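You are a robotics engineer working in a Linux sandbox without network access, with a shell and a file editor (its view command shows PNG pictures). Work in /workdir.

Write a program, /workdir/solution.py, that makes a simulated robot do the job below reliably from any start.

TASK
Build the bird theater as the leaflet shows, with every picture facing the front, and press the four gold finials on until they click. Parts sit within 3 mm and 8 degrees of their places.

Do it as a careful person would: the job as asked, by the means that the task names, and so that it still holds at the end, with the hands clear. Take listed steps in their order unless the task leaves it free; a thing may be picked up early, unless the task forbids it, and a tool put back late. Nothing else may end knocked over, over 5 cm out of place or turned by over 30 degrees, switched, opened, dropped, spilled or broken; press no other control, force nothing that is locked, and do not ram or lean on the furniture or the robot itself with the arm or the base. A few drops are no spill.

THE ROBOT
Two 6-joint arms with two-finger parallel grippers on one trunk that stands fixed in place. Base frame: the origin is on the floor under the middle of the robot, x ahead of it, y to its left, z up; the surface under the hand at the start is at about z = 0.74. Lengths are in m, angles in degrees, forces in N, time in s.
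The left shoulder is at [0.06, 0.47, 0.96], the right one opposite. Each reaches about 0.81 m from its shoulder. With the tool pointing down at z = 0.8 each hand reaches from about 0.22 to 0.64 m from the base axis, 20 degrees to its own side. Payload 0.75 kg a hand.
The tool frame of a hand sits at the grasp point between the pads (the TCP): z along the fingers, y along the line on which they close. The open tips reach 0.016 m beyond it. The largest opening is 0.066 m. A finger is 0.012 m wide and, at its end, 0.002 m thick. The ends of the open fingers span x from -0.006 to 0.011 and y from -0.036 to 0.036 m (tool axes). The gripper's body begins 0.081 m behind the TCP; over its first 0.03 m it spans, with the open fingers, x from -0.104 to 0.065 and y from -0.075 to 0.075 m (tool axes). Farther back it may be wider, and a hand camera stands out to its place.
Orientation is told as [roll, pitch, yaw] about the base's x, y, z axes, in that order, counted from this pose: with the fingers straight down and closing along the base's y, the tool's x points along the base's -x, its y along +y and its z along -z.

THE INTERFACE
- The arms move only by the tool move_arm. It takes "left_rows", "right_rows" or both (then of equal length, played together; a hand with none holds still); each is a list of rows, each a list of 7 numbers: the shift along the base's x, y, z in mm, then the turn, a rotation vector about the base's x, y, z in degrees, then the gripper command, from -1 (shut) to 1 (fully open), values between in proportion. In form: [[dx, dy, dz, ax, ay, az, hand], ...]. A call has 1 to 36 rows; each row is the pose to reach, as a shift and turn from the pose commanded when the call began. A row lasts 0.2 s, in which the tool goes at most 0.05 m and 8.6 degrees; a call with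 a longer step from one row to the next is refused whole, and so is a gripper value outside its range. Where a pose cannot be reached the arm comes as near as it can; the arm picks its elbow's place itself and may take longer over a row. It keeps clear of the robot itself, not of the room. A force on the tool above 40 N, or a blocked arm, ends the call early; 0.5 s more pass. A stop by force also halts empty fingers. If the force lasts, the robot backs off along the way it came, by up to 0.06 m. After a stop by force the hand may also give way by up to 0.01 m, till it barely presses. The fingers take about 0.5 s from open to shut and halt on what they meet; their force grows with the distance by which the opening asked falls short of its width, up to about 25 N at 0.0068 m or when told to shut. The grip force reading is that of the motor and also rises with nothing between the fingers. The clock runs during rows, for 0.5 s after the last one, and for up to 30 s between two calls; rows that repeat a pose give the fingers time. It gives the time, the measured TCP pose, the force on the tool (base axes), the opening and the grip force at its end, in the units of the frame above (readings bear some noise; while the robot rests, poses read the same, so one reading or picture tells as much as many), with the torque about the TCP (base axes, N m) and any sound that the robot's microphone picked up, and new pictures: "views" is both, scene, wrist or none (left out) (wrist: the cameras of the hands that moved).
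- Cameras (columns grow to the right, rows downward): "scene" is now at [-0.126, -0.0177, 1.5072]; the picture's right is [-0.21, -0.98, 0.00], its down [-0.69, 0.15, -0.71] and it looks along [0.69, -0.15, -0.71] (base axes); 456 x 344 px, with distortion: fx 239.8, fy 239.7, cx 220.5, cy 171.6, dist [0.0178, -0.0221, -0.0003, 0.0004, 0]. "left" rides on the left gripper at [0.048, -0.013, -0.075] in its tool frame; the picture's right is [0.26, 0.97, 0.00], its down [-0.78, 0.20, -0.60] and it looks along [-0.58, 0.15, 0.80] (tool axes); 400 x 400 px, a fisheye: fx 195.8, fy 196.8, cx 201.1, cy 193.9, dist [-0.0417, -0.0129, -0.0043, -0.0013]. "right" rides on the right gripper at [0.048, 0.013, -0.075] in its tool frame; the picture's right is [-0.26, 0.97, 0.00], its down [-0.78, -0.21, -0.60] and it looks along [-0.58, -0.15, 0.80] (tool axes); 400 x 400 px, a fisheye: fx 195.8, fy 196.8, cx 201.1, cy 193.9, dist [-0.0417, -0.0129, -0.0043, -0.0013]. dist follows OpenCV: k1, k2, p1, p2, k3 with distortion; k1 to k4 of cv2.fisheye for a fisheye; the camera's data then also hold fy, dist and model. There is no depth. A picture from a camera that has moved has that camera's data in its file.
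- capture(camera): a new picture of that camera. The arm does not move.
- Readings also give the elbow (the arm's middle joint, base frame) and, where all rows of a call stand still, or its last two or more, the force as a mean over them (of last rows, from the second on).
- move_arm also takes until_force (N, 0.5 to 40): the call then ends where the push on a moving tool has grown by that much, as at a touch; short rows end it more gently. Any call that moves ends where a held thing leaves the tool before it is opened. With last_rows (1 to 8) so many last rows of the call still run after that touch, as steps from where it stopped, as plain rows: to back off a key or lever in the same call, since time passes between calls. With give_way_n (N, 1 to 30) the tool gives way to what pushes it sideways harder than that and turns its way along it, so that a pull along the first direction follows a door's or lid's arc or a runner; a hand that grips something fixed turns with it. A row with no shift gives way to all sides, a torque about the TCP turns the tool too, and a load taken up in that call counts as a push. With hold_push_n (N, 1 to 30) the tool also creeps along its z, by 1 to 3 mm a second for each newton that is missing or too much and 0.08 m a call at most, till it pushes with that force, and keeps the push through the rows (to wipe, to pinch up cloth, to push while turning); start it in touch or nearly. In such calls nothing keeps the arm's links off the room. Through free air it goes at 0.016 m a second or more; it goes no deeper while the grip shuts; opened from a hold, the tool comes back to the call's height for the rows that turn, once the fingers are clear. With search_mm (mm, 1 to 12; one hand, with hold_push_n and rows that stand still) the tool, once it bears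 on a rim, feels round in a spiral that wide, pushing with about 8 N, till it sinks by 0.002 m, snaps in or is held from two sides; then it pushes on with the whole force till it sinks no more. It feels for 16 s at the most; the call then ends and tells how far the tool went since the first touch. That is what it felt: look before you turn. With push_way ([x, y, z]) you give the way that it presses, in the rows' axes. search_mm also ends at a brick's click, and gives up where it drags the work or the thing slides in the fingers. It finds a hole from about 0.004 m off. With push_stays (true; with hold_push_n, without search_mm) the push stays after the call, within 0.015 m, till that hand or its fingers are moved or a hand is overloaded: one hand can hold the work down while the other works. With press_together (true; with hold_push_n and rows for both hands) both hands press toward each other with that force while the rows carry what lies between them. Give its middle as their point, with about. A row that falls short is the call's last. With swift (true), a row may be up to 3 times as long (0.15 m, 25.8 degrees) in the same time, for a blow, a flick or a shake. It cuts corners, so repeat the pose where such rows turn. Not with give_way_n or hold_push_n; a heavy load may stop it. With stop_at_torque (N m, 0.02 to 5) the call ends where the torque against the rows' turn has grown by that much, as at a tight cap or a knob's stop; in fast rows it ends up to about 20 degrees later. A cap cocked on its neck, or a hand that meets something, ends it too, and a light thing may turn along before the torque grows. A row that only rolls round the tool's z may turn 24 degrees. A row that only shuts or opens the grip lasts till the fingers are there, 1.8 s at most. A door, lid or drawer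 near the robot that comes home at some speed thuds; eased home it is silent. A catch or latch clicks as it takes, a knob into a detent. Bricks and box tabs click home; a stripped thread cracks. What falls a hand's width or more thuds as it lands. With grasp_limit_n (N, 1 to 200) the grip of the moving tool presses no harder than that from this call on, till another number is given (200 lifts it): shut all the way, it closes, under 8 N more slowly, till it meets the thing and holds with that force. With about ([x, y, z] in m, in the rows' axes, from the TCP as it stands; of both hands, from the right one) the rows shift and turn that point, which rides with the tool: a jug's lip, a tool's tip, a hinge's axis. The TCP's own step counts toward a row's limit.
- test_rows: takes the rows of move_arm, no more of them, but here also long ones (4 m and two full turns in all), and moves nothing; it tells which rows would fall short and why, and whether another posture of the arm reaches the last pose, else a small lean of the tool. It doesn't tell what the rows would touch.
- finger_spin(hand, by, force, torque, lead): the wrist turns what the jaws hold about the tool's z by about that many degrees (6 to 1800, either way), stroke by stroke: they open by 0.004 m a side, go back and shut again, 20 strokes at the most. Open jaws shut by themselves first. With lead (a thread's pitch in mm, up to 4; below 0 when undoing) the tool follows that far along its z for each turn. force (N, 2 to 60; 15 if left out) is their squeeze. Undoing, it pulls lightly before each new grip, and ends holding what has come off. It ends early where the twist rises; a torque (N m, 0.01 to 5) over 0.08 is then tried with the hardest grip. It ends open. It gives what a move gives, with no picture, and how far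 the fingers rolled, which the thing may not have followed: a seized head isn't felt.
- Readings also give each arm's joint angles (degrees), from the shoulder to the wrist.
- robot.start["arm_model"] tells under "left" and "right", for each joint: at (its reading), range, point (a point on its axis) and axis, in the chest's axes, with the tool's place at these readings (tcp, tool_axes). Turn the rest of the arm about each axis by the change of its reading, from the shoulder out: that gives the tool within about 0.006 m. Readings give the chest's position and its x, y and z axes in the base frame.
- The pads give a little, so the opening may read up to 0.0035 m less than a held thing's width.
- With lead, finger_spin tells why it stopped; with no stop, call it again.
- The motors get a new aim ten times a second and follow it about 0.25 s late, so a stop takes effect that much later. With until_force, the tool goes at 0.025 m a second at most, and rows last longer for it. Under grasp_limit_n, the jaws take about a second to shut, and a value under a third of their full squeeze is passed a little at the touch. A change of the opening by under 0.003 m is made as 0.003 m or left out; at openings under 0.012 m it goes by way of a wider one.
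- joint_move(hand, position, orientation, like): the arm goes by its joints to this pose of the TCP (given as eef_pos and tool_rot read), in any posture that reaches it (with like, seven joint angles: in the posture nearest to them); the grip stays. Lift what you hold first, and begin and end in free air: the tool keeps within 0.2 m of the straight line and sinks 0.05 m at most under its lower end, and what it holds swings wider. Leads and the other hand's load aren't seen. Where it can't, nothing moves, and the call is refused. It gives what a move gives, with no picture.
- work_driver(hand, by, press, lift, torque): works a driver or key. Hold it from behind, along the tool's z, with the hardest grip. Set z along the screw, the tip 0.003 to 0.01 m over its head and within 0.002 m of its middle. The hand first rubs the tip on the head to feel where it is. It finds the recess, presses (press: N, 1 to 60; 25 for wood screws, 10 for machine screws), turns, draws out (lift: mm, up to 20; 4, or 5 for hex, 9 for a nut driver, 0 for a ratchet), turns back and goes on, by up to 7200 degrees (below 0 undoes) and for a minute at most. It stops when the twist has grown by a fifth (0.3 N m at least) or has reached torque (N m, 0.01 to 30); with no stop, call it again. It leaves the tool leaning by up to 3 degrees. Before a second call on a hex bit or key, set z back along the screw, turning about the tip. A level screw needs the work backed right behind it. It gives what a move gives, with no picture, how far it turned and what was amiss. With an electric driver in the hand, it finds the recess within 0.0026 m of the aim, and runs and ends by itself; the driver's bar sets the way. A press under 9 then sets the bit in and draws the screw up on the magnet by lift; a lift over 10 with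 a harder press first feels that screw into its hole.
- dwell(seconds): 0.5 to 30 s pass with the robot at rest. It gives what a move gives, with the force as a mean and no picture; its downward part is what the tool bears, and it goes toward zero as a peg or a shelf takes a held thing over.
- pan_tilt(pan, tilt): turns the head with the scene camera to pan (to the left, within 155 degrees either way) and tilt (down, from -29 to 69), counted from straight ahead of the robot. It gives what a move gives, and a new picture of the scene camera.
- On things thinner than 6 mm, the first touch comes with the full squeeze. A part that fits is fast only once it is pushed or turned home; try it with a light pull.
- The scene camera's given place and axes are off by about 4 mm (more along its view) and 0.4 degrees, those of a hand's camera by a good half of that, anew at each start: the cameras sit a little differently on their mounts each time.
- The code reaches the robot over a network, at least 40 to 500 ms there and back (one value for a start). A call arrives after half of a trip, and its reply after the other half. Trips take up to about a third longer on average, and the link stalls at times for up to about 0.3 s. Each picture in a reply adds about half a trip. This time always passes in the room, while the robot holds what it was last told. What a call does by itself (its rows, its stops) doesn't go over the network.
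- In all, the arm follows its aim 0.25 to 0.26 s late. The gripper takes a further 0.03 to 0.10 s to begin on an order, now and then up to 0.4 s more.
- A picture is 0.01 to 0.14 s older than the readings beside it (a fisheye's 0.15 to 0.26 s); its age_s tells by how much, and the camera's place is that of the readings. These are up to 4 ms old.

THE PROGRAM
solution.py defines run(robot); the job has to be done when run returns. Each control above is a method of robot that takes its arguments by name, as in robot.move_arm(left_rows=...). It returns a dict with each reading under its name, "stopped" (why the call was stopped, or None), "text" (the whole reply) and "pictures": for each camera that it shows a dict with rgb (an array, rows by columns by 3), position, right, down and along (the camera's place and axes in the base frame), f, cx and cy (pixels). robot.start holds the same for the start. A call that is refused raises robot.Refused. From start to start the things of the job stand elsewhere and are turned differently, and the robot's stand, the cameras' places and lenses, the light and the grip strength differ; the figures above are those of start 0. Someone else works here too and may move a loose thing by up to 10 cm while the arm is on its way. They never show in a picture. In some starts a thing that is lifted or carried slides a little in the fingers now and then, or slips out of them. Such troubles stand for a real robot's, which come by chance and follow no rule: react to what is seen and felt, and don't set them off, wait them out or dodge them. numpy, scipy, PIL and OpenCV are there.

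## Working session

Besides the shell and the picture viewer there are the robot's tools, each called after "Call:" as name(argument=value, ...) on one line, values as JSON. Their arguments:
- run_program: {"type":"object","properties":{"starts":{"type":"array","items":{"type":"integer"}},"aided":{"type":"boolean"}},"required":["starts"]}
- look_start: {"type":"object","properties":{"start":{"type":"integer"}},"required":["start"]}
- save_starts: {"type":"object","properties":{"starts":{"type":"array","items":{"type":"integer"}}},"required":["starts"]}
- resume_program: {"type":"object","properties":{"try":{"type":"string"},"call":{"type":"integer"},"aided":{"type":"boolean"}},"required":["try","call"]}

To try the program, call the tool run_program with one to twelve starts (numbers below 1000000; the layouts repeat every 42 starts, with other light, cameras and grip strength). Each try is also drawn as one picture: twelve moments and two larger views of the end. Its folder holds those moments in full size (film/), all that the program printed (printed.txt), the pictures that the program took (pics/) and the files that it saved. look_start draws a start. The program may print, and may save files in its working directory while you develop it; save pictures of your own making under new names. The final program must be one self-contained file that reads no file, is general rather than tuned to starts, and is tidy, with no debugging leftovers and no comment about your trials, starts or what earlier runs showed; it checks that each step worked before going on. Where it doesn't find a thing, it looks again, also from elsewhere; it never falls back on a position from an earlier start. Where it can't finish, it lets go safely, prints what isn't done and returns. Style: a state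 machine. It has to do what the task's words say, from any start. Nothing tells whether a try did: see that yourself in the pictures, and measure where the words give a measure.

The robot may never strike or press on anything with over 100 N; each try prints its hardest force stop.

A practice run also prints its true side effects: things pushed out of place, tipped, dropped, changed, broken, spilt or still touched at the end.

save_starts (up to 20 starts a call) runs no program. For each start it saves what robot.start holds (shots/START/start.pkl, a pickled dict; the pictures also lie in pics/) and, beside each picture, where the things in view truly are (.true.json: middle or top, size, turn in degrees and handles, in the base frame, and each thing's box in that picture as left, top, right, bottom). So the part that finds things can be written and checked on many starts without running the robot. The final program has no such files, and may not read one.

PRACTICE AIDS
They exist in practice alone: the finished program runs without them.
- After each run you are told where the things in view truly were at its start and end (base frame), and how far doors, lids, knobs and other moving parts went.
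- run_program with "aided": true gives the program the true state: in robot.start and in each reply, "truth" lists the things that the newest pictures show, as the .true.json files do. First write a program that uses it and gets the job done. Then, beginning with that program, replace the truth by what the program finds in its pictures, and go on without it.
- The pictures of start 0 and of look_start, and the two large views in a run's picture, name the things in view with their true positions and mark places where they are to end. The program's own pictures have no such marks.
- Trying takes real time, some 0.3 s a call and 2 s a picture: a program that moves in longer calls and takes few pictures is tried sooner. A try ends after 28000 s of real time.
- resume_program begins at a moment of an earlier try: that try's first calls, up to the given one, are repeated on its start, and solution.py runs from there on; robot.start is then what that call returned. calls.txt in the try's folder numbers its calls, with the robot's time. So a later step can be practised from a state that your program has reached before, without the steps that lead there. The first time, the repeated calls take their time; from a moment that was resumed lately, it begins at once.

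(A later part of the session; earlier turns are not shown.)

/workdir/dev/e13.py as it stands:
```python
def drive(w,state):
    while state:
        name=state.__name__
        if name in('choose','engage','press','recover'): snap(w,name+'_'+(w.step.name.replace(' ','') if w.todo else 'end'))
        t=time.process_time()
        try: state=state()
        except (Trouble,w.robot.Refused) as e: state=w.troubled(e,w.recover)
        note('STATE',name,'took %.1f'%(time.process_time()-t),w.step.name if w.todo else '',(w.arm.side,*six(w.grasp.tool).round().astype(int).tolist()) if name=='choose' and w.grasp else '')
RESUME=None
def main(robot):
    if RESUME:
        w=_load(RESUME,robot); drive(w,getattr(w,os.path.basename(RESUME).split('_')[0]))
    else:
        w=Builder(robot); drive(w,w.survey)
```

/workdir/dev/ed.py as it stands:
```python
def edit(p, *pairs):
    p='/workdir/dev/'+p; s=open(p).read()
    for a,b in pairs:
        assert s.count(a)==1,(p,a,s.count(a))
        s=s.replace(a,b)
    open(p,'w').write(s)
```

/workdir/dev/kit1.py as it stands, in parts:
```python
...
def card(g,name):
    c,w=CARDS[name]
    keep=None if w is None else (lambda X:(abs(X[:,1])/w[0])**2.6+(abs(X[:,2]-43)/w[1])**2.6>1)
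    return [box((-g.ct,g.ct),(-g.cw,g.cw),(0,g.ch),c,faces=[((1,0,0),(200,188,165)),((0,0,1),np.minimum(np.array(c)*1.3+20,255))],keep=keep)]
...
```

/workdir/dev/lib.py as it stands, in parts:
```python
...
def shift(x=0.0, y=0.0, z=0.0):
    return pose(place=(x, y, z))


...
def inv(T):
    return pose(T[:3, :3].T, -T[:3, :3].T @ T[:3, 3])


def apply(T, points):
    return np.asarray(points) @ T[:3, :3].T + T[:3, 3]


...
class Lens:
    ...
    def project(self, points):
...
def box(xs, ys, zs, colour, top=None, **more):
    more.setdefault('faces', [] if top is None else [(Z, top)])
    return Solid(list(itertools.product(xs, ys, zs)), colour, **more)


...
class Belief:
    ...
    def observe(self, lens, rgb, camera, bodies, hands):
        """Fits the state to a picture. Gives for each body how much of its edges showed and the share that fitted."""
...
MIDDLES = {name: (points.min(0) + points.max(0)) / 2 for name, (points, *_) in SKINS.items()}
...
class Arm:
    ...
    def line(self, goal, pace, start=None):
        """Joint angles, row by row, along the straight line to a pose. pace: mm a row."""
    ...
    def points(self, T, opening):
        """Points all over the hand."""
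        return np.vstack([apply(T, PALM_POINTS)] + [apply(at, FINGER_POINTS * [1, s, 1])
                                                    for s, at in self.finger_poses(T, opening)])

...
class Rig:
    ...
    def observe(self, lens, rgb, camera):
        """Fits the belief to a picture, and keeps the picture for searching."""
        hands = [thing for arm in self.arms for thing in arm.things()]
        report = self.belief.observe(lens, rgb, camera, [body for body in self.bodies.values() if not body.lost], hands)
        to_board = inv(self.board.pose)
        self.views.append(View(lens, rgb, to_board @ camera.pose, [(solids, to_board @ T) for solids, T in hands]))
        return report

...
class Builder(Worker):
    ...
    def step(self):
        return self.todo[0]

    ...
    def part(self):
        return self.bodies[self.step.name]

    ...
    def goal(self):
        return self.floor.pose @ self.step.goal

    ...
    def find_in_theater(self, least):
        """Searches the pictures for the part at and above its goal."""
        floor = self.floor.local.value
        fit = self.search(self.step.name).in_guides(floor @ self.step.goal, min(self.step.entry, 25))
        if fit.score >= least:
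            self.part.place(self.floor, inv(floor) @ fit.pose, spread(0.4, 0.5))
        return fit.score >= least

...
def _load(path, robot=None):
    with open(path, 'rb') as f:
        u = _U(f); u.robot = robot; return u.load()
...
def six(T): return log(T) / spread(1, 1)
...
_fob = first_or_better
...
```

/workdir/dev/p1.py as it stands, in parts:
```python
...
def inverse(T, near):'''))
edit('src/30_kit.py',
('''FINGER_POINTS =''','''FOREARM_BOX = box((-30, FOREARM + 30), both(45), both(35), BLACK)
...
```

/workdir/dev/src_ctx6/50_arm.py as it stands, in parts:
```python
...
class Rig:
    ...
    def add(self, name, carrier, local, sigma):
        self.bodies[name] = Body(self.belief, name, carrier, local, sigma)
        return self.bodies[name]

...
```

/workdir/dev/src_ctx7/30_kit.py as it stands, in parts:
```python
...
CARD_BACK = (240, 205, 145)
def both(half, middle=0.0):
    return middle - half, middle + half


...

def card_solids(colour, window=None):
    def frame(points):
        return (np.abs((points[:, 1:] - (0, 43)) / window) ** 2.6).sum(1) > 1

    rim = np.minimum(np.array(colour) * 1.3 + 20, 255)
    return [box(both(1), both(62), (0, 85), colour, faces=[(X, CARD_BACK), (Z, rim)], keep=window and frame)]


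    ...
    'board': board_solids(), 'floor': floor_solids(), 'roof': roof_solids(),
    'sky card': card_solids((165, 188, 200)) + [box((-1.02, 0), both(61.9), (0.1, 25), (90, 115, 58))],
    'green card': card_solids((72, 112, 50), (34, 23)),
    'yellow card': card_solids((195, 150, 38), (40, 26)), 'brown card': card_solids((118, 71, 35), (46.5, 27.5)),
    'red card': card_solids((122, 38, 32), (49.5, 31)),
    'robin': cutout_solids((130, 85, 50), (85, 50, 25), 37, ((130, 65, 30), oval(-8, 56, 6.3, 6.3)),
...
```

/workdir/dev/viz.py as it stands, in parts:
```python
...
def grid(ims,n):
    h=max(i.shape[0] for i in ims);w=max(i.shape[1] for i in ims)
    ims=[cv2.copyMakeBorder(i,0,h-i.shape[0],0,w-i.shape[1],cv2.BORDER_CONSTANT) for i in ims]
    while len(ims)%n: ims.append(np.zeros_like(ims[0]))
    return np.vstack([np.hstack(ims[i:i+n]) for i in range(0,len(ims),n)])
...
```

```bash
cd /workdir/dev; cat src/40_belief.py; cat t32.py; cat t12.py
```

```text
# ---------------------------------------------------------------------------------------------
# What the robot believes about itself and the things
# ---------------------------------------------------------------------------------------------
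class Unknown:
    """A vector or a pose that the filter estimates."""

    def __init__(self, belief, value, sigma):
        size = len(belief.cov)
        self.belief, self.span = belief, slice(size, size + 6)
        belief.cov = np.pad(belief.cov, (0, 6))
        belief.unknowns.append(self)
        self.reset(value, sigma)

    def reset(self, value, sigma):
        self.value = np.array(value, float)
        self.belief.cov[self.span] = self.belief.cov[:, self.span] = 0
        self.loosen(sigma)

    def loosen(self, sigma, frame=np.eye(4)):
        """Adds doubt; for a pose it may be given in another frame that rides on it."""
        root = adjoint(frame) * sigma
        self.belief.cov[self.span, self.span] += root @ root.T

    def fade(self, keep, sigma):
        """Forgets a part of what is known about a vector that wanders about zero."""
        self.value *= keep
        self.belief.cov[self.span] *= keep
        self.belief.cov[:, self.span] *= keep
        self.loosen(sigma * np.sqrt(1 - keep ** 2))

    def nudge(self, step):
        self.value = self.value + step[self.span] if self.value.ndim == 1 else self.value @ exp(step[self.span])


class Body:
    """A rigid thing whose pose is estimated relative to what carries it (None: the room)."""

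    def __init__(self, belief, name, carrier, local, sigma):
        self.belief, self.name, self.carrier, self.lost = belief, name, carrier, False
        self.local = Unknown(belief, local, sigma)

    def place(self, carrier, local, sigma):
        self.carrier, self.lost = carrier, False
        self.local.reset(local, sigma)

    def locate(self):
        """The pose, and its twist for each entry of the filter's state."""
        T, slopes = self.carrier.locate() if self.carrier else (np.eye(4), np.zeros((6, len(self.belief.cov))))
        T = T @ self.local.value
        slopes[:, self.local.span] += adjoint(T)
        return T, slopes

    @property
    def pose(self):
        return (self.carrier.pose if self.carrier else np.eye(4)) @ self.local.value


class Belief:
    """A Kalman filter that is fed with the edges in pictures."""
    STAGES = [(24, 2.0, 1), (14, 1.5, 1), (7, 1.0, 1), (4, 0.6, 2)]     # reach, blur, fineness of the drawing
    MODEL_ERROR = np.diag(spread(0.1, 0.08) ** 2)

    def __init__(self):
        self.cov, self.unknowns = np.zeros((0, 0)), []

    def nudge(self, step):
        for unknown in self.unknowns:
            unknown.nudge(step)

    def weights(self, slopes, sigma):
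        return np.linalg.inv(slopes @ self.cov @ slopes.T + np.diag(np.square(sigma)))

    def surprise(self, slopes, misses, sigma):
        """About 1 for a measurement that is as near to what was expected as it should be."""
        return misses @ self.weights(slopes, sigma) @ misses / len(misses)

    def measure(self, slopes, misses, sigma):
        """An ordinary Kalman update, which gives little weight to a wild measurement."""
        crossed = self.cov @ slopes.T
        gain = crossed @ self.weights(slopes, sigma) / max(1, self.surprise(slopes, misses, sigma) / 10)
        self.cov = self.cov - gain @ crossed.T
        self.cov = (self.cov + self.cov.T) / 2
        self.nudge(gain @ misses)

    def edges(self, lens, rgb, usable, camera, bodies, hands, stage):
        """The bodies' edge points, the slopes of their pixels by each body's twist, and those by the state."""
        reach, blur, fine = stage
        eye, eye_slopes = camera.locate()
        located = [body.locate() for body in bodies]
        things = [(SOLIDS[body.name], T) for body, (T, _) in zip(bodies, located)]
        drawing = draw(lens, eye, things + hands, fine)
        edges = Edges(lens, rgb, usable & (drawing[2] < len(bodies)), drawing, reach, blur)
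        if not len(edges.pixels):
            return None
        edges.contrast *= (edges.owners >= 0) & (edges.owners < len(bodies))
        edges.owners = np.clip(edges.owners, 0, len(bodies) - 1)
        to_camera = np.array([adjoint(inv(eye) @ T) for T, _ in located])
        by_twist = np.einsum('ni,nij->nj', lens.slope(edges.points, edges.normals), to_camera[edges.owners])
        return edges, by_twist, np.array([adjoint(inv(T)) @ (slopes - eye_slopes) for T, slopes in located])

    def observe(self, lens, rgb, camera, bodies, hands):
        """Fits the state to a picture. Gives for each body how much of its edges showed and the share that fitted."""
        usable, known, moved = free_of_robot(rgb), np.linalg.inv(self.cov), np.zeros(len(self.cov))
        index, report, information = 2, {body.name: (0, 0) for body in bodies}, known
        first = True
        while index < len(self.STAGES):
            found = self.edges(lens, rgb, usable, camera, bodies, hands, self.STAGES[index])
            if found is None:
                break
            edges, by_twist, by_state = found
            member = (edges.owners == np.arange(len(bodies))[:, None]) * edges.contrast
            twist_cov = (by_state @ self.cov @ by_state.transpose(0, 2, 1))[edges.owners]
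            doubt = np.sqrt(np.einsum('ni,nij,nj->n', by_twist, twist_cov, by_twist))
            if first:
                first = False
                worst = (member @ doubt / (member.sum(1) + 5)).max()
                if worst > 2.5:
                    index = 0 if worst > 6 else 1
                    continue
            reach, step = self.STAGES[index][0], np.zeros(len(moved))
            for width in np.geomspace(0.6 * reach, max(0.6, reach / 8), 7):
                expected = (by_twist * (by_state @ step)[edges.owners]).sum(1)
                shifts, trust = edges.choose(expected, np.minimum(width, 3 * doubt + 1))
                share = member @ trust / (member.sum(1) + 1e-6)
                weights = member * trust * np.clip(share[:, None] / 0.15 - 1, 0.02, 1) / (2 * width) ** 2
                stiffness = np.einsum('bn,ni,nj->bij', weights, by_twist, by_twist, optimize=True)
                soften = np.linalg.inv(np.eye(6) + stiffness @ self.MODEL_ERROR)
                stacked = by_state.reshape(-1, len(moved))
                information = known + stacked.T @ (soften @ stiffness @ by_state).reshape(stacked.shape)
                pull = stacked.T @ (soften @ (weights * shifts @ by_twist)[..., None]).ravel()
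                step = np.linalg.solve(information, pull - known @ moved)
            self.nudge(step)
            moved += step
            report = {body.name: pair for body, pair in zip(bodies, zip(member.sum(1), share))}
            index += 1
        self.cov = np.linalg.inv(information)
        self.cov = (self.cov + self.cov.T) / 2
        return report


from lib import *
from lib import _load
from viz import grid
import sys
def pair(path,name,size=110,scale=4.5):
    w,lens,rgb,cam,truth=_load(path)
    if name in w.bodies and w.bodies[name].carrier is w.floor:
        w.bodies[name].place(w.floor,[s for s in LEAFLET if s.name==name][0].goal,spread(.05,.05))
    rep=w.observe(lens,rgb.astype(np.float32),cam)
    hands=[t for a in w.arms for t in a.things()]
    dr=draw(lens,cam.pose,[(SOLIDS[n],b.pose) for n,b in w.bodies.items()]+hands,2)[0]
    c=lens.project(apply(inv(cam.pose)@w.bodies[name].pose,MIDDLES[name])[None])[0].round().astype(int)
    c=np.clip(c,size//2,400-size//2)
    f=lambda im:cv2.resize(np.clip(im[c[1]-size//2:c[1]+size//2,c[0]-size//2:c[0]+size//2,::-1],0,255).astype(np.uint8),None,fx=scale,fy=scale,interpolation=cv2.INTER_CUBIC)
    return [f(rgb),f(dr)]
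if __name__=='__main__':
    ims=[]; size=int(sys.argv[3])
    for n in sys.argv[4:]: ims+=pair('/workdir/runs/%s/obs/%04d.pkl'%(sys.argv[1],int(n)),sys.argv[2],size,620/size)
    cv2.imwrite('../w/a.png',grid(ims,2))
from lib import *
from lib import _load
from viz import grid
import sys
def pair(path,scale=1.6):
    w,lens,rgb,cam,truth=_load(path)
    rep=w.observe(lens,rgb.astype(np.float32),cam)
    hands=[t for a in w.arms for t in a.things()]
    dr=draw(lens,cam.pose,[(SOLIDS[n],b.pose) for n,b in w.bodies.items()]+hands,2)[0]
    f=lambda im:cv2.resize(np.clip(im[...,::-1],0,255).astype(np.uint8),None,fx=scale,fy=scale,interpolation=cv2.INTER_CUBIC)
    return [f(rgb),f(dr)]
if __name__=='__main__':
    ims=[]
    for n in sys.argv[2:]: ims+=pair('/workdir/runs/%s/obs/%04d.pkl'%(sys.argv[1],int(n)))
    cv2.imwrite('../w/a.png',grid(ims,2))
```

```bash
cd /workdir/dev; export OMP_NUM_THREADS=1; ls ../runs/025_start138/obs | sed -n '/031[0-9]\|032[0-2]/p'; python3 t32.py 025_start138 "red card" 220 319 320
```

```text
0319.pkl
0320.pkl
0322.pkl
```

View /workdir/w/a.png

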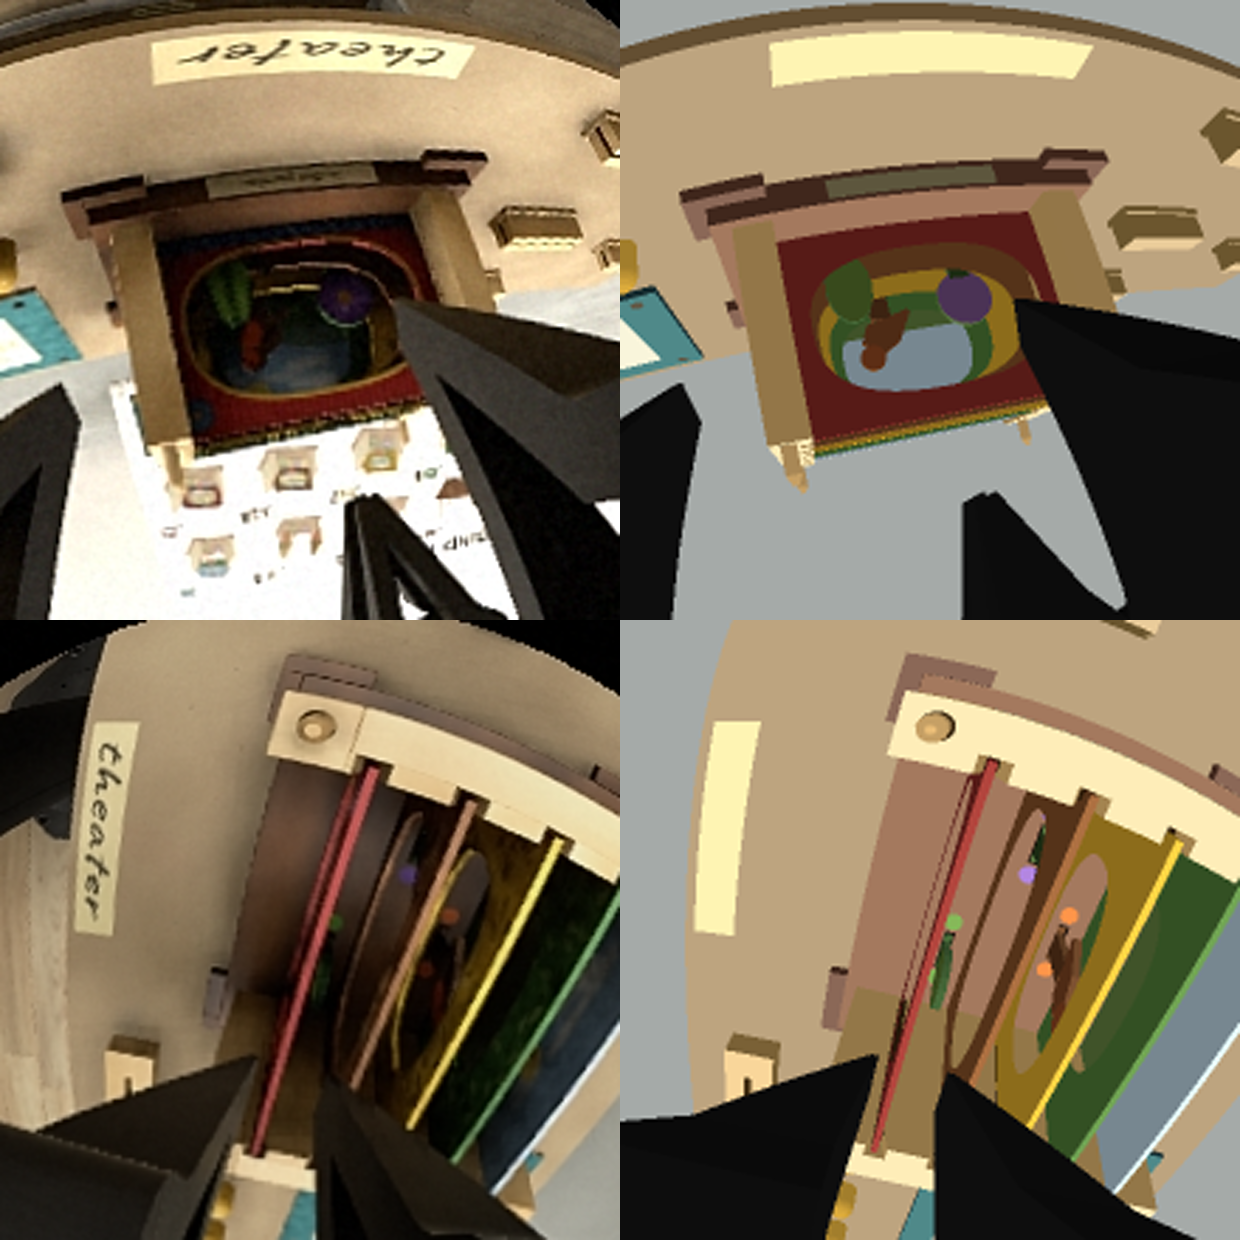

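```bash
cd /workdir/dev; export OMP_NUM_THREADS=1; cat t13.py | head -30; grep "HOLD red\|CONFIRM red\|HOLD brown\|HOLD yellow\|HOLD green\|HOLD sky" ../runs/025_start129/out.txt | cut -c1-100
```

```text
from lib import *
from lib import _load
from viz import grid
import pickle
L=pickle.load(open('/workdir/runs/018_start21/log.pkl','rb'))
for k in (3,-1):
    print([(t['name'][:6],t['size'],t['foot_top_z']) for t in L[k][3]['truth'] if 'finial' not in t['name']])
def rect(n,name,origin,U,V,us,vs,s=3,run='018_start21'):
    w,lens,rgb,cam,truth=_load('/workdir/runs/%s/obs/%04d.pkl'%(run,n)); w.observe(lens,rgb.astype(np.float32),cam)
    u,v=np.meshgrid(np.arange(us[0],us[1],1/s),np.arange(vs[1],vs[0],-1/s))
    P=apply(inv(cam.pose)@w.bodies[name].pose,origin+u[...,None]*U+v[...,None]*V); m=lens.project(P).astype(np.float32)
    im=cv2.remap(rgb[...,::-1],m[...,0],m[...,1],cv2.INTER_LANCZOS4)
    for a in range(int(np.ceil(us[0]/10))*10,us[1],10): cv2.line(im,(int((a-us[0])*s),0),(int((a-us[0])*s),10 if a else 25),(0,0,255))
    for a in range(int(np.ceil(vs[0]/10))*10,vs[1],10): cv2.line(im,(0,int((vs[1]-a)*s)),(10 if a else 25,int((vs[1]-a)*s)),(0,0,255))
    return im
if __name__=='__main__':
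    ims=[rect(157,'sky card',-X,-Y,Z,(-70,70),(-5,95)),rect(157,'right wall',-7*Y,X,Z,(-70,70),(-5,95)),rect(157,'board',-130*X,-Y,X,(-70,70),(-30,70)),
         rect(157,'board',np.array([-110,-195,14]),-Y,X,(-95,95),(-25,25),2.2),rect(157,'floor',-68*X,-Y,Z,(-95,95),(-10,30),2.2),rect(35,'red card',-X,-Y,Z,(-70,70),(-5,95))]
    cv2.imwrite('../w/a.png',grid(ims,3))
[177 460s]   HOLD sky card [0.5 0.  0.5 0.8 0.1 0.2] err 0.3 0.8 0.0
[180 467s]   HOLD sky card [ 0.5 -0.   0.4  0.8 -0.   0.2] err 0.1 0.2 -1.1
[206 526s]   HOLD green card [-0.8 -0.1  0.6  0.1  0.1  0.1] err 0.8 0.3 -0.6
[209 533s]   HOLD green card [-0.9 -0.2  0.6  0.1  0.1  0.1] err 0.8 0.5 -0.5
[234 590s]   HOLD yellow card [0.1 0.  0.6 0.8 0.2 0.4] err 0.8 0.4 -0.6
[237 597s]   HOLD yellow card [-0.3 -0.1 -0.1  0.7 -0.2  0.6] err 0.7 1.4 -1.0
[262 655s]   HOLD brown card [-0.6 -0.1  1.2 -0.4  0.   0.3] err 0.5 -0.5 0.2
[265 662s]   HOLD brown card [-0.7 -0.1  0.9 -0.6 -0.1  0.2] err 0.1 -0.4 0.2
[279 698s]   CONFIRM red card 0.97 err 0.0 -0.0 0.1
[281 701s]   CONFIRM red card 1.05 err 0.2 -0.2 0.1
[288 716s]   HOLD red card [-0.3  0.1  0.5  0.6  0.3 -0.1] err 0.7 -0.4 -0.4
[291 723s]   HOLD red card [-0.2  0.   0.4  0.4  0.4 -0.1] err -0.1 -0.3 -1.0
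```

```bash
cd /workdir/dev; export OMP_NUM_THREADS=1; cat > t35.py <<'E'
from lib import *
from lib import _load
from viz import grid
def rect(run,n,name,s=4.2):
    w,lens,rgb,cam,truth=_load('/workdir/runs/%s/obs/%04d.pkl'%(run,n)); w.observe(lens,rgb.astype(np.float32),cam)
    us,vs=(-70,70),(-5,95)
    u,v=np.meshgrid(np.arange(us[0],us[1],1/s),np.arange(vs[1],vs[0],-1/s))
    P=apply(inv(cam.pose)@w.bodies[name].pose,-X+u[...,None]*-Y+v[...,None]*Z); m=lens.project(P).astype(np.float32)
    im=cv2.remap(rgb[...,::-1],m[...,0],m[...,1],cv2.INTER_LANCZOS4)
    im=(255*(im/255.)**.6).astype(np.uint8)
    for a in range(-70,70,10): cv2.line(im,(int((a-us[0])*s),0),(int((a-us[0])*s),10 if a else 25),(0,0,255))
    for a in range(0,95,5): cv2.line(im,(0,int((vs[1]-a)*s)),(10 if a%10 else 25,int((vs[1]-a)*s)),(0,0,255))
    return im
r='025_start129'
cv2.imwrite('../w/a.png',grid([rect(r,287,'red card'),rect(r,290,'red card'),rect(r,264,'brown card'),rect(r,236,'yellow card'),rect(r,208,'green card'),rect(r,179,'sky card')],2))
E
python3 t35.py
```

```text
(no output)
```

View /workdir/w/a.png

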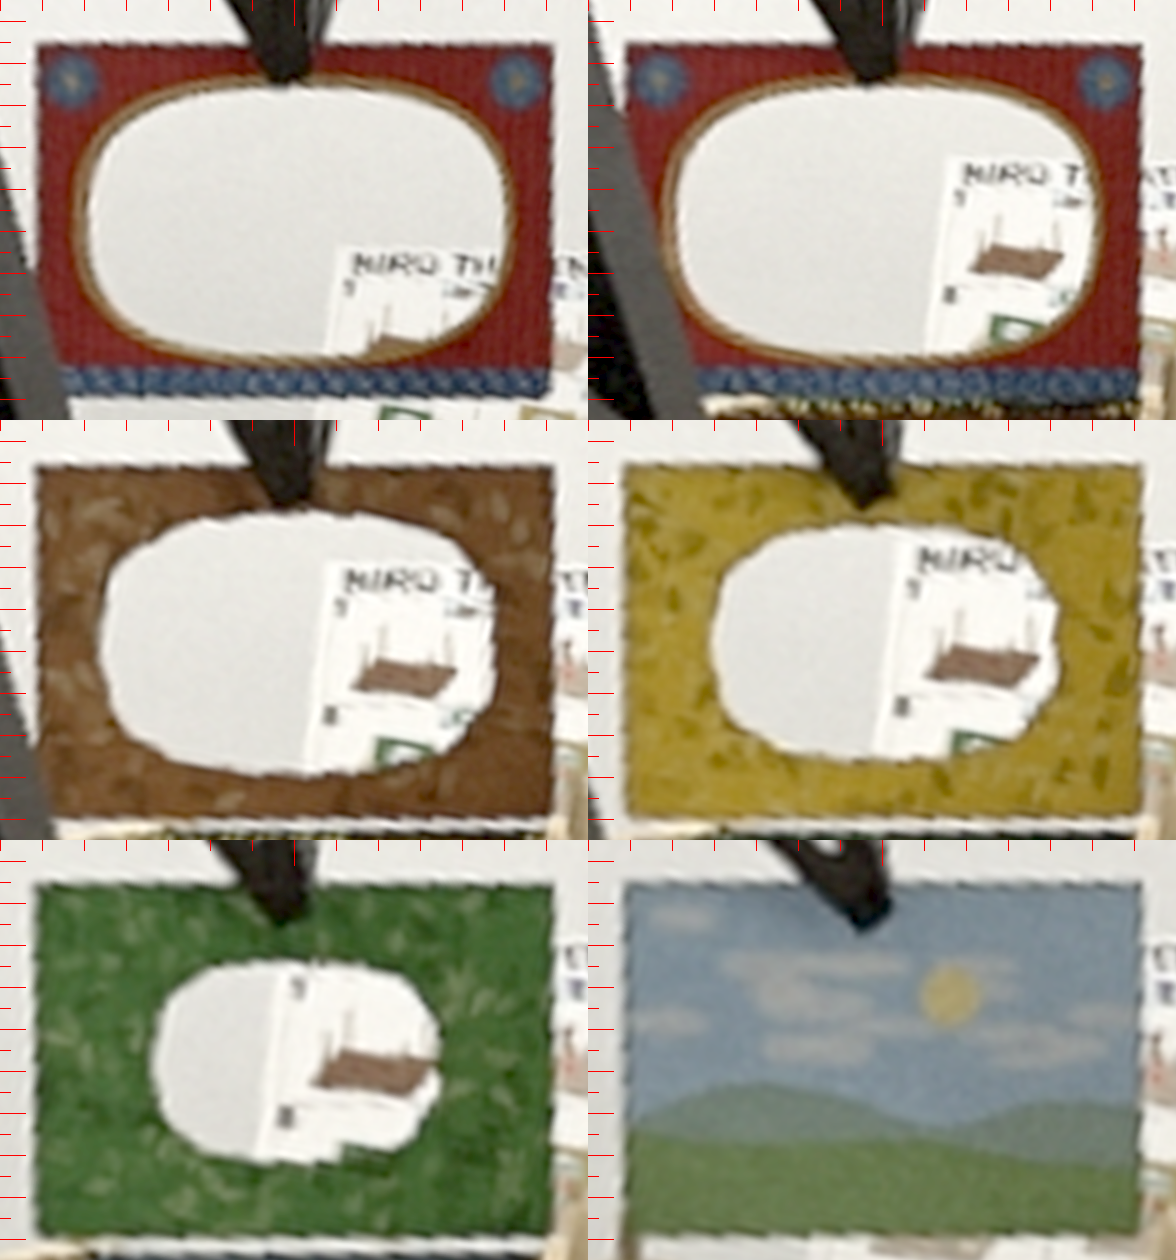

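```bash
cd /workdir/dev; export OMP_NUM_THREADS=1; sed -n 1,75p src/20_drawing.py
```

```text
# ---------------------------------------------------------------------------------------------
# Drawing what a camera should see
# ---------------------------------------------------------------------------------------------
class Lens:
    """Projection of one camera, with its pixels' rays sorted into square tiles."""
    TILE = 8

    def __init__(self, picture):
        self.focal = np.array([picture['f'], picture['fy']])
        self.middle = np.array([picture['cx'], picture['cy']])
        self.dist = np.array(picture['dist'], float)
        self.fisheye = picture['model'] == 'fisheye'
        self.height, self.width = picture['rgb'].shape[:2]
        self.tiles = {fine: self.tiled_rays(fine) for fine in (1, 2)}

    def bulge(self, angle):
        return np.polyval(np.r_[self.dist[::-1], 1], angle * angle)

    def project(self, points):
        if self.fisheye:
            radius = np.maximum(norm(points[..., :2], axis=-1, keepdims=True), 1e-9)
            angle = np.minimum(np.arctan2(radius, points[..., 2:]), 1.4)
            return self.middle + self.focal * points[..., :2] * angle * self.bulge(angle) / radius
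        k1, k2, p1, p2, k3 = self.dist
        flat = np.clip(points[..., :2] / np.maximum(points[..., 2:], 1e-3), -1.3, 1.3)
        u = (flat * flat).sum(-1, keepdims=True)
        scale = 1 + u * (k1 + u * (k2 + u * k3)) + 2 * (flat @ [p2, p1])[..., None]
        return self.middle + self.focal * (flat * scale + u * [p2, p1])

    def rays(self, pixels):
        seen = (np.asarray(pixels, float) - self.middle) / self.focal
        if self.fisheye:
            radius = np.maximum(norm(seen, axis=-1, keepdims=True), 1e-9)
            angle = bent = np.minimum(radius, 1.1)
            for _ in range(8):
                angle = bent / self.bulge(angle)
            return np.concatenate([seen / radius * np.sin(angle), np.cos(angle)], -1)
        rays = np.concatenate([seen, np.ones_like(seen[..., :1])], -1)
        for _ in range(6):
            rays[..., :2] += seen - (self.project(rays) - self.middle) / self.focal
        return rays / norm(rays, axis=-1, keepdims=True)

    def slope(self, points, normals):
        """How far each point's pixel goes along its normal for each part of a twist."""
        pixels = self.project(points)
        moved = np.stack([((self.project(points + 0.01 * axis) - pixels) * normals).sum(1) for axis in (X, Y, Z)], 1)
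        return np.hstack([moved, np.cross(points, moved)]) / 0.01

    def tiled_rays(self, fine):
        n, rows, columns = self.TILE * fine, self.height // self.TILE, self.width // self.TILE
        pixels = (np.stack(np.meshgrid(np.arange(columns * n), np.arange(rows * n)), -1) + 0.5) / fine - 0.5
        rays = self.rays(pixels).reshape(rows, n, columns, n, 3).transpose(4, 0, 2, 1, 3).reshape(3, -1, n * n)
        middles = rays.mean(2)
        return rays.astype(np.float32), (middles / norm(middles, axis=0)).astype(np.float32)

    def untile(self, values, fine):
        n = self.TILE * fine
        return values.reshape(self.height // self.TILE, -1, n, n).transpose(0, 2, 1, 3).reshape(self.height * fine, -1)


class Solid:
    """A coloured convex solid. faces: (normal, colour) pairs; keep: tells which points are not cut away."""

    def __init__(self, corners, colour, faces=(), keep=None):
        hull = ConvexHull(np.asarray(corners, float))
        planes = hull.equations[np.unique(hull.equations.round(4) + 0.0, axis=0, return_index=True)[1]]
        self.corners, self.triangles = hull.points, hull.points[hull.simplices]
        self.normals, self.offsets, self.keep = planes[:, :3], -planes[:, 3], keep
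        self.middle, self.half = (self.corners.max(0) + self.corners.min(0)) / 2, np.ptp(self.corners, axis=0) / 2
        self.radius = norm(self.corners - self.middle, axis=1).max()
        self.colours = np.tile(np.array(colour, float), (len(planes), 1))
        for normal, shade in faces:
            self.colours[self.normals @ normal > 0.9] = shade

    def distance(self, points):
```

```bash
cd /workdir/dev; export OMP_NUM_THREADS=1; python3 - <<'E'
from ed import edit
edit('src/30_kit.py',('''def card_solids(colour, window=None):
    def frame(points):
        return (np.abs((points[:, 1:] - (0, 43)) / window) ** 2.6).sum(1) > 1

    rim = np.minimum(np.array(colour) * 1.3 + 20, 255)
    return [box(both(1), both(62), (0, 85), colour, faces=[(X, CARD_BACK), (Z, rim)], keep=window and frame)]
''','''def card_solids(colour, window=None, foot=None, border=None):
    """A card. It may have a window, a band of some height and colour at its foot, and a border round the window."""
    def outside(points, margin=0.0):
        return (np.abs((points[:, 1:] - (0, 43)) / np.add(window, margin)) ** 2.6).sum(1) > 1

    rim = np.minimum(np.array(colour) * 1.3 + 20, 255)
    solids = [box(both(1), both(62), (0, 85), colour, faces=[(X, CARD_BACK), (Z, rim)], keep=window and outside)]
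    if foot:
        solids.append(box((-1.02, 0), both(61.9), (0.1, foot[0]), foot[1]))
    if border:
        solids.append(box((-1.02, 0), both(60), (8, 80), border, keep=lambda points: outside(points) & ~outside(points, 3.2)))
    return solids
'''),("card_solids((165, 188, 200)) + [box((-1.02, 0), both(61.9), (0.1, 25), (90, 115, 58))],","card_solids((165, 188, 200), foot=(25, (90, 115, 58))),"),
("card_solids((122, 38, 32), (49.5, 31)),","card_solids((122, 38, 32), (49.5, 31), foot=(7.5, (45, 68, 115)), border=(175, 115, 52)),"))
E
./mk e13.py; cat > t36.py <<'E'
# replay the check after a placement: t36.py NAMEPART RUNS...
from lib import *
from lib import _load
import lib,sys,re,glob
def fob(fits):
    print('   ',' '.join('%.2f'%f.score for f in fits),end=' '); return lib._fob(fits)
lib.first_or_better=fob
for r in sys.argv[2:]:
    for l in open(r+'/out.txt'):
        m=re.match(r'\[(\d+) \d+s\]   PLACED (.*?) \[',l)
        if m and sys.argv[1] in m[2]:
            n=int(m[1]); w,lens,rgb,cam,_=_load(r+'/obs/%04d.pkl'%(n-1)); _,_,rgb2,cam2,_=_load(r+'/obs/%04d.pkl'%n)
            w.views=[]; w.observe(lens,rgb.astype(np.float32),cam); a=w.arm; w.observe(a.lens,rgb2.astype(np.float32),a.camera)
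            print(r[-8:],m[2],end=' '); w.find_in_theater(.25); mid=shift(*MIDDLES[w.step.name])
            print(six(inv(w.step.goal@mid)@w.part.local.value@mid).round(1))
E
python3 t36.py red ../runs/025_start1[0-2]* > /tmp/a & python3 t36.py red ../runs/025_start13* > /tmp/b; wait; cat /tmp/a /tmp/b
```

```text
start106 red card     0.55 0.57 0.56 0.22 0.25 0.17 [-0.1 -1.   0.7  0.   1.1 -0.4]
start115 red card     0.56 0.57 0.17 0.16 0.13 0.12 [-0.5 -1.5  1.  -0.3  1.3 -0.4]
start122 red card     0.57 0.56 0.50 0.15 0.15 0.14 [-0.2 -1.7  1.1  0.   1.3 -0.4]
start128 red card     0.56 0.57 0.27 0.20 0.17 0.18 [-0.6 -1.1  0.9  0.1  1.3 -0.5]
start129 red card     0.54 0.54 0.17 0.16 0.14 0.09 [-0.9 -1.1  0.7  0.2  1.1 -0.4]
start130 red card     0.58 0.58 0.50 0.16 0.15 0.15 [-0.5 -0.5  1.   0.   1.4  0.3]
start132 red card     0.60 0.60 0.23 0.16 0.13 0.12 [-0.5 -1.4  1.  -0.1  1.3 -0.5]
start134 red card     0.59 0.61 0.32 0.16 0.15 0.16 [-1.  -1.3  1.   0.   1.4 -0.5]
start135 red card     0.59 0.61 0.34 0.12 0.10 0.05 [-1.4 -0.9  1.   0.1  1.4 -0.2]
start137 red card     0.59 0.59 0.17 0.16 0.13 0.12 [-1.1 -1.2  0.7 -0.   1.3 -0.4]
start138 red card     0.52 0.58 0.19 0.17 0.16 0.15 [-1.  -1.4  1.1 -0.1  1.4 -0.4]
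start138 red card     0.51 0.52 0.23 0.15 0.14 0.14 [-1.  -0.9  1.1  0.5  0.1  0.8]
start138 red card     0.59 0.60 0.55 0.14 0.13 0.12 [-1.4 -0.1  1.  -0.2  1.2 -0.5]
start139 red card     0.53 0.53 0.17 0.16 0.15 0.17 [-0.4 -0.8  1.1 -0.1  1.2 -0.6]
```

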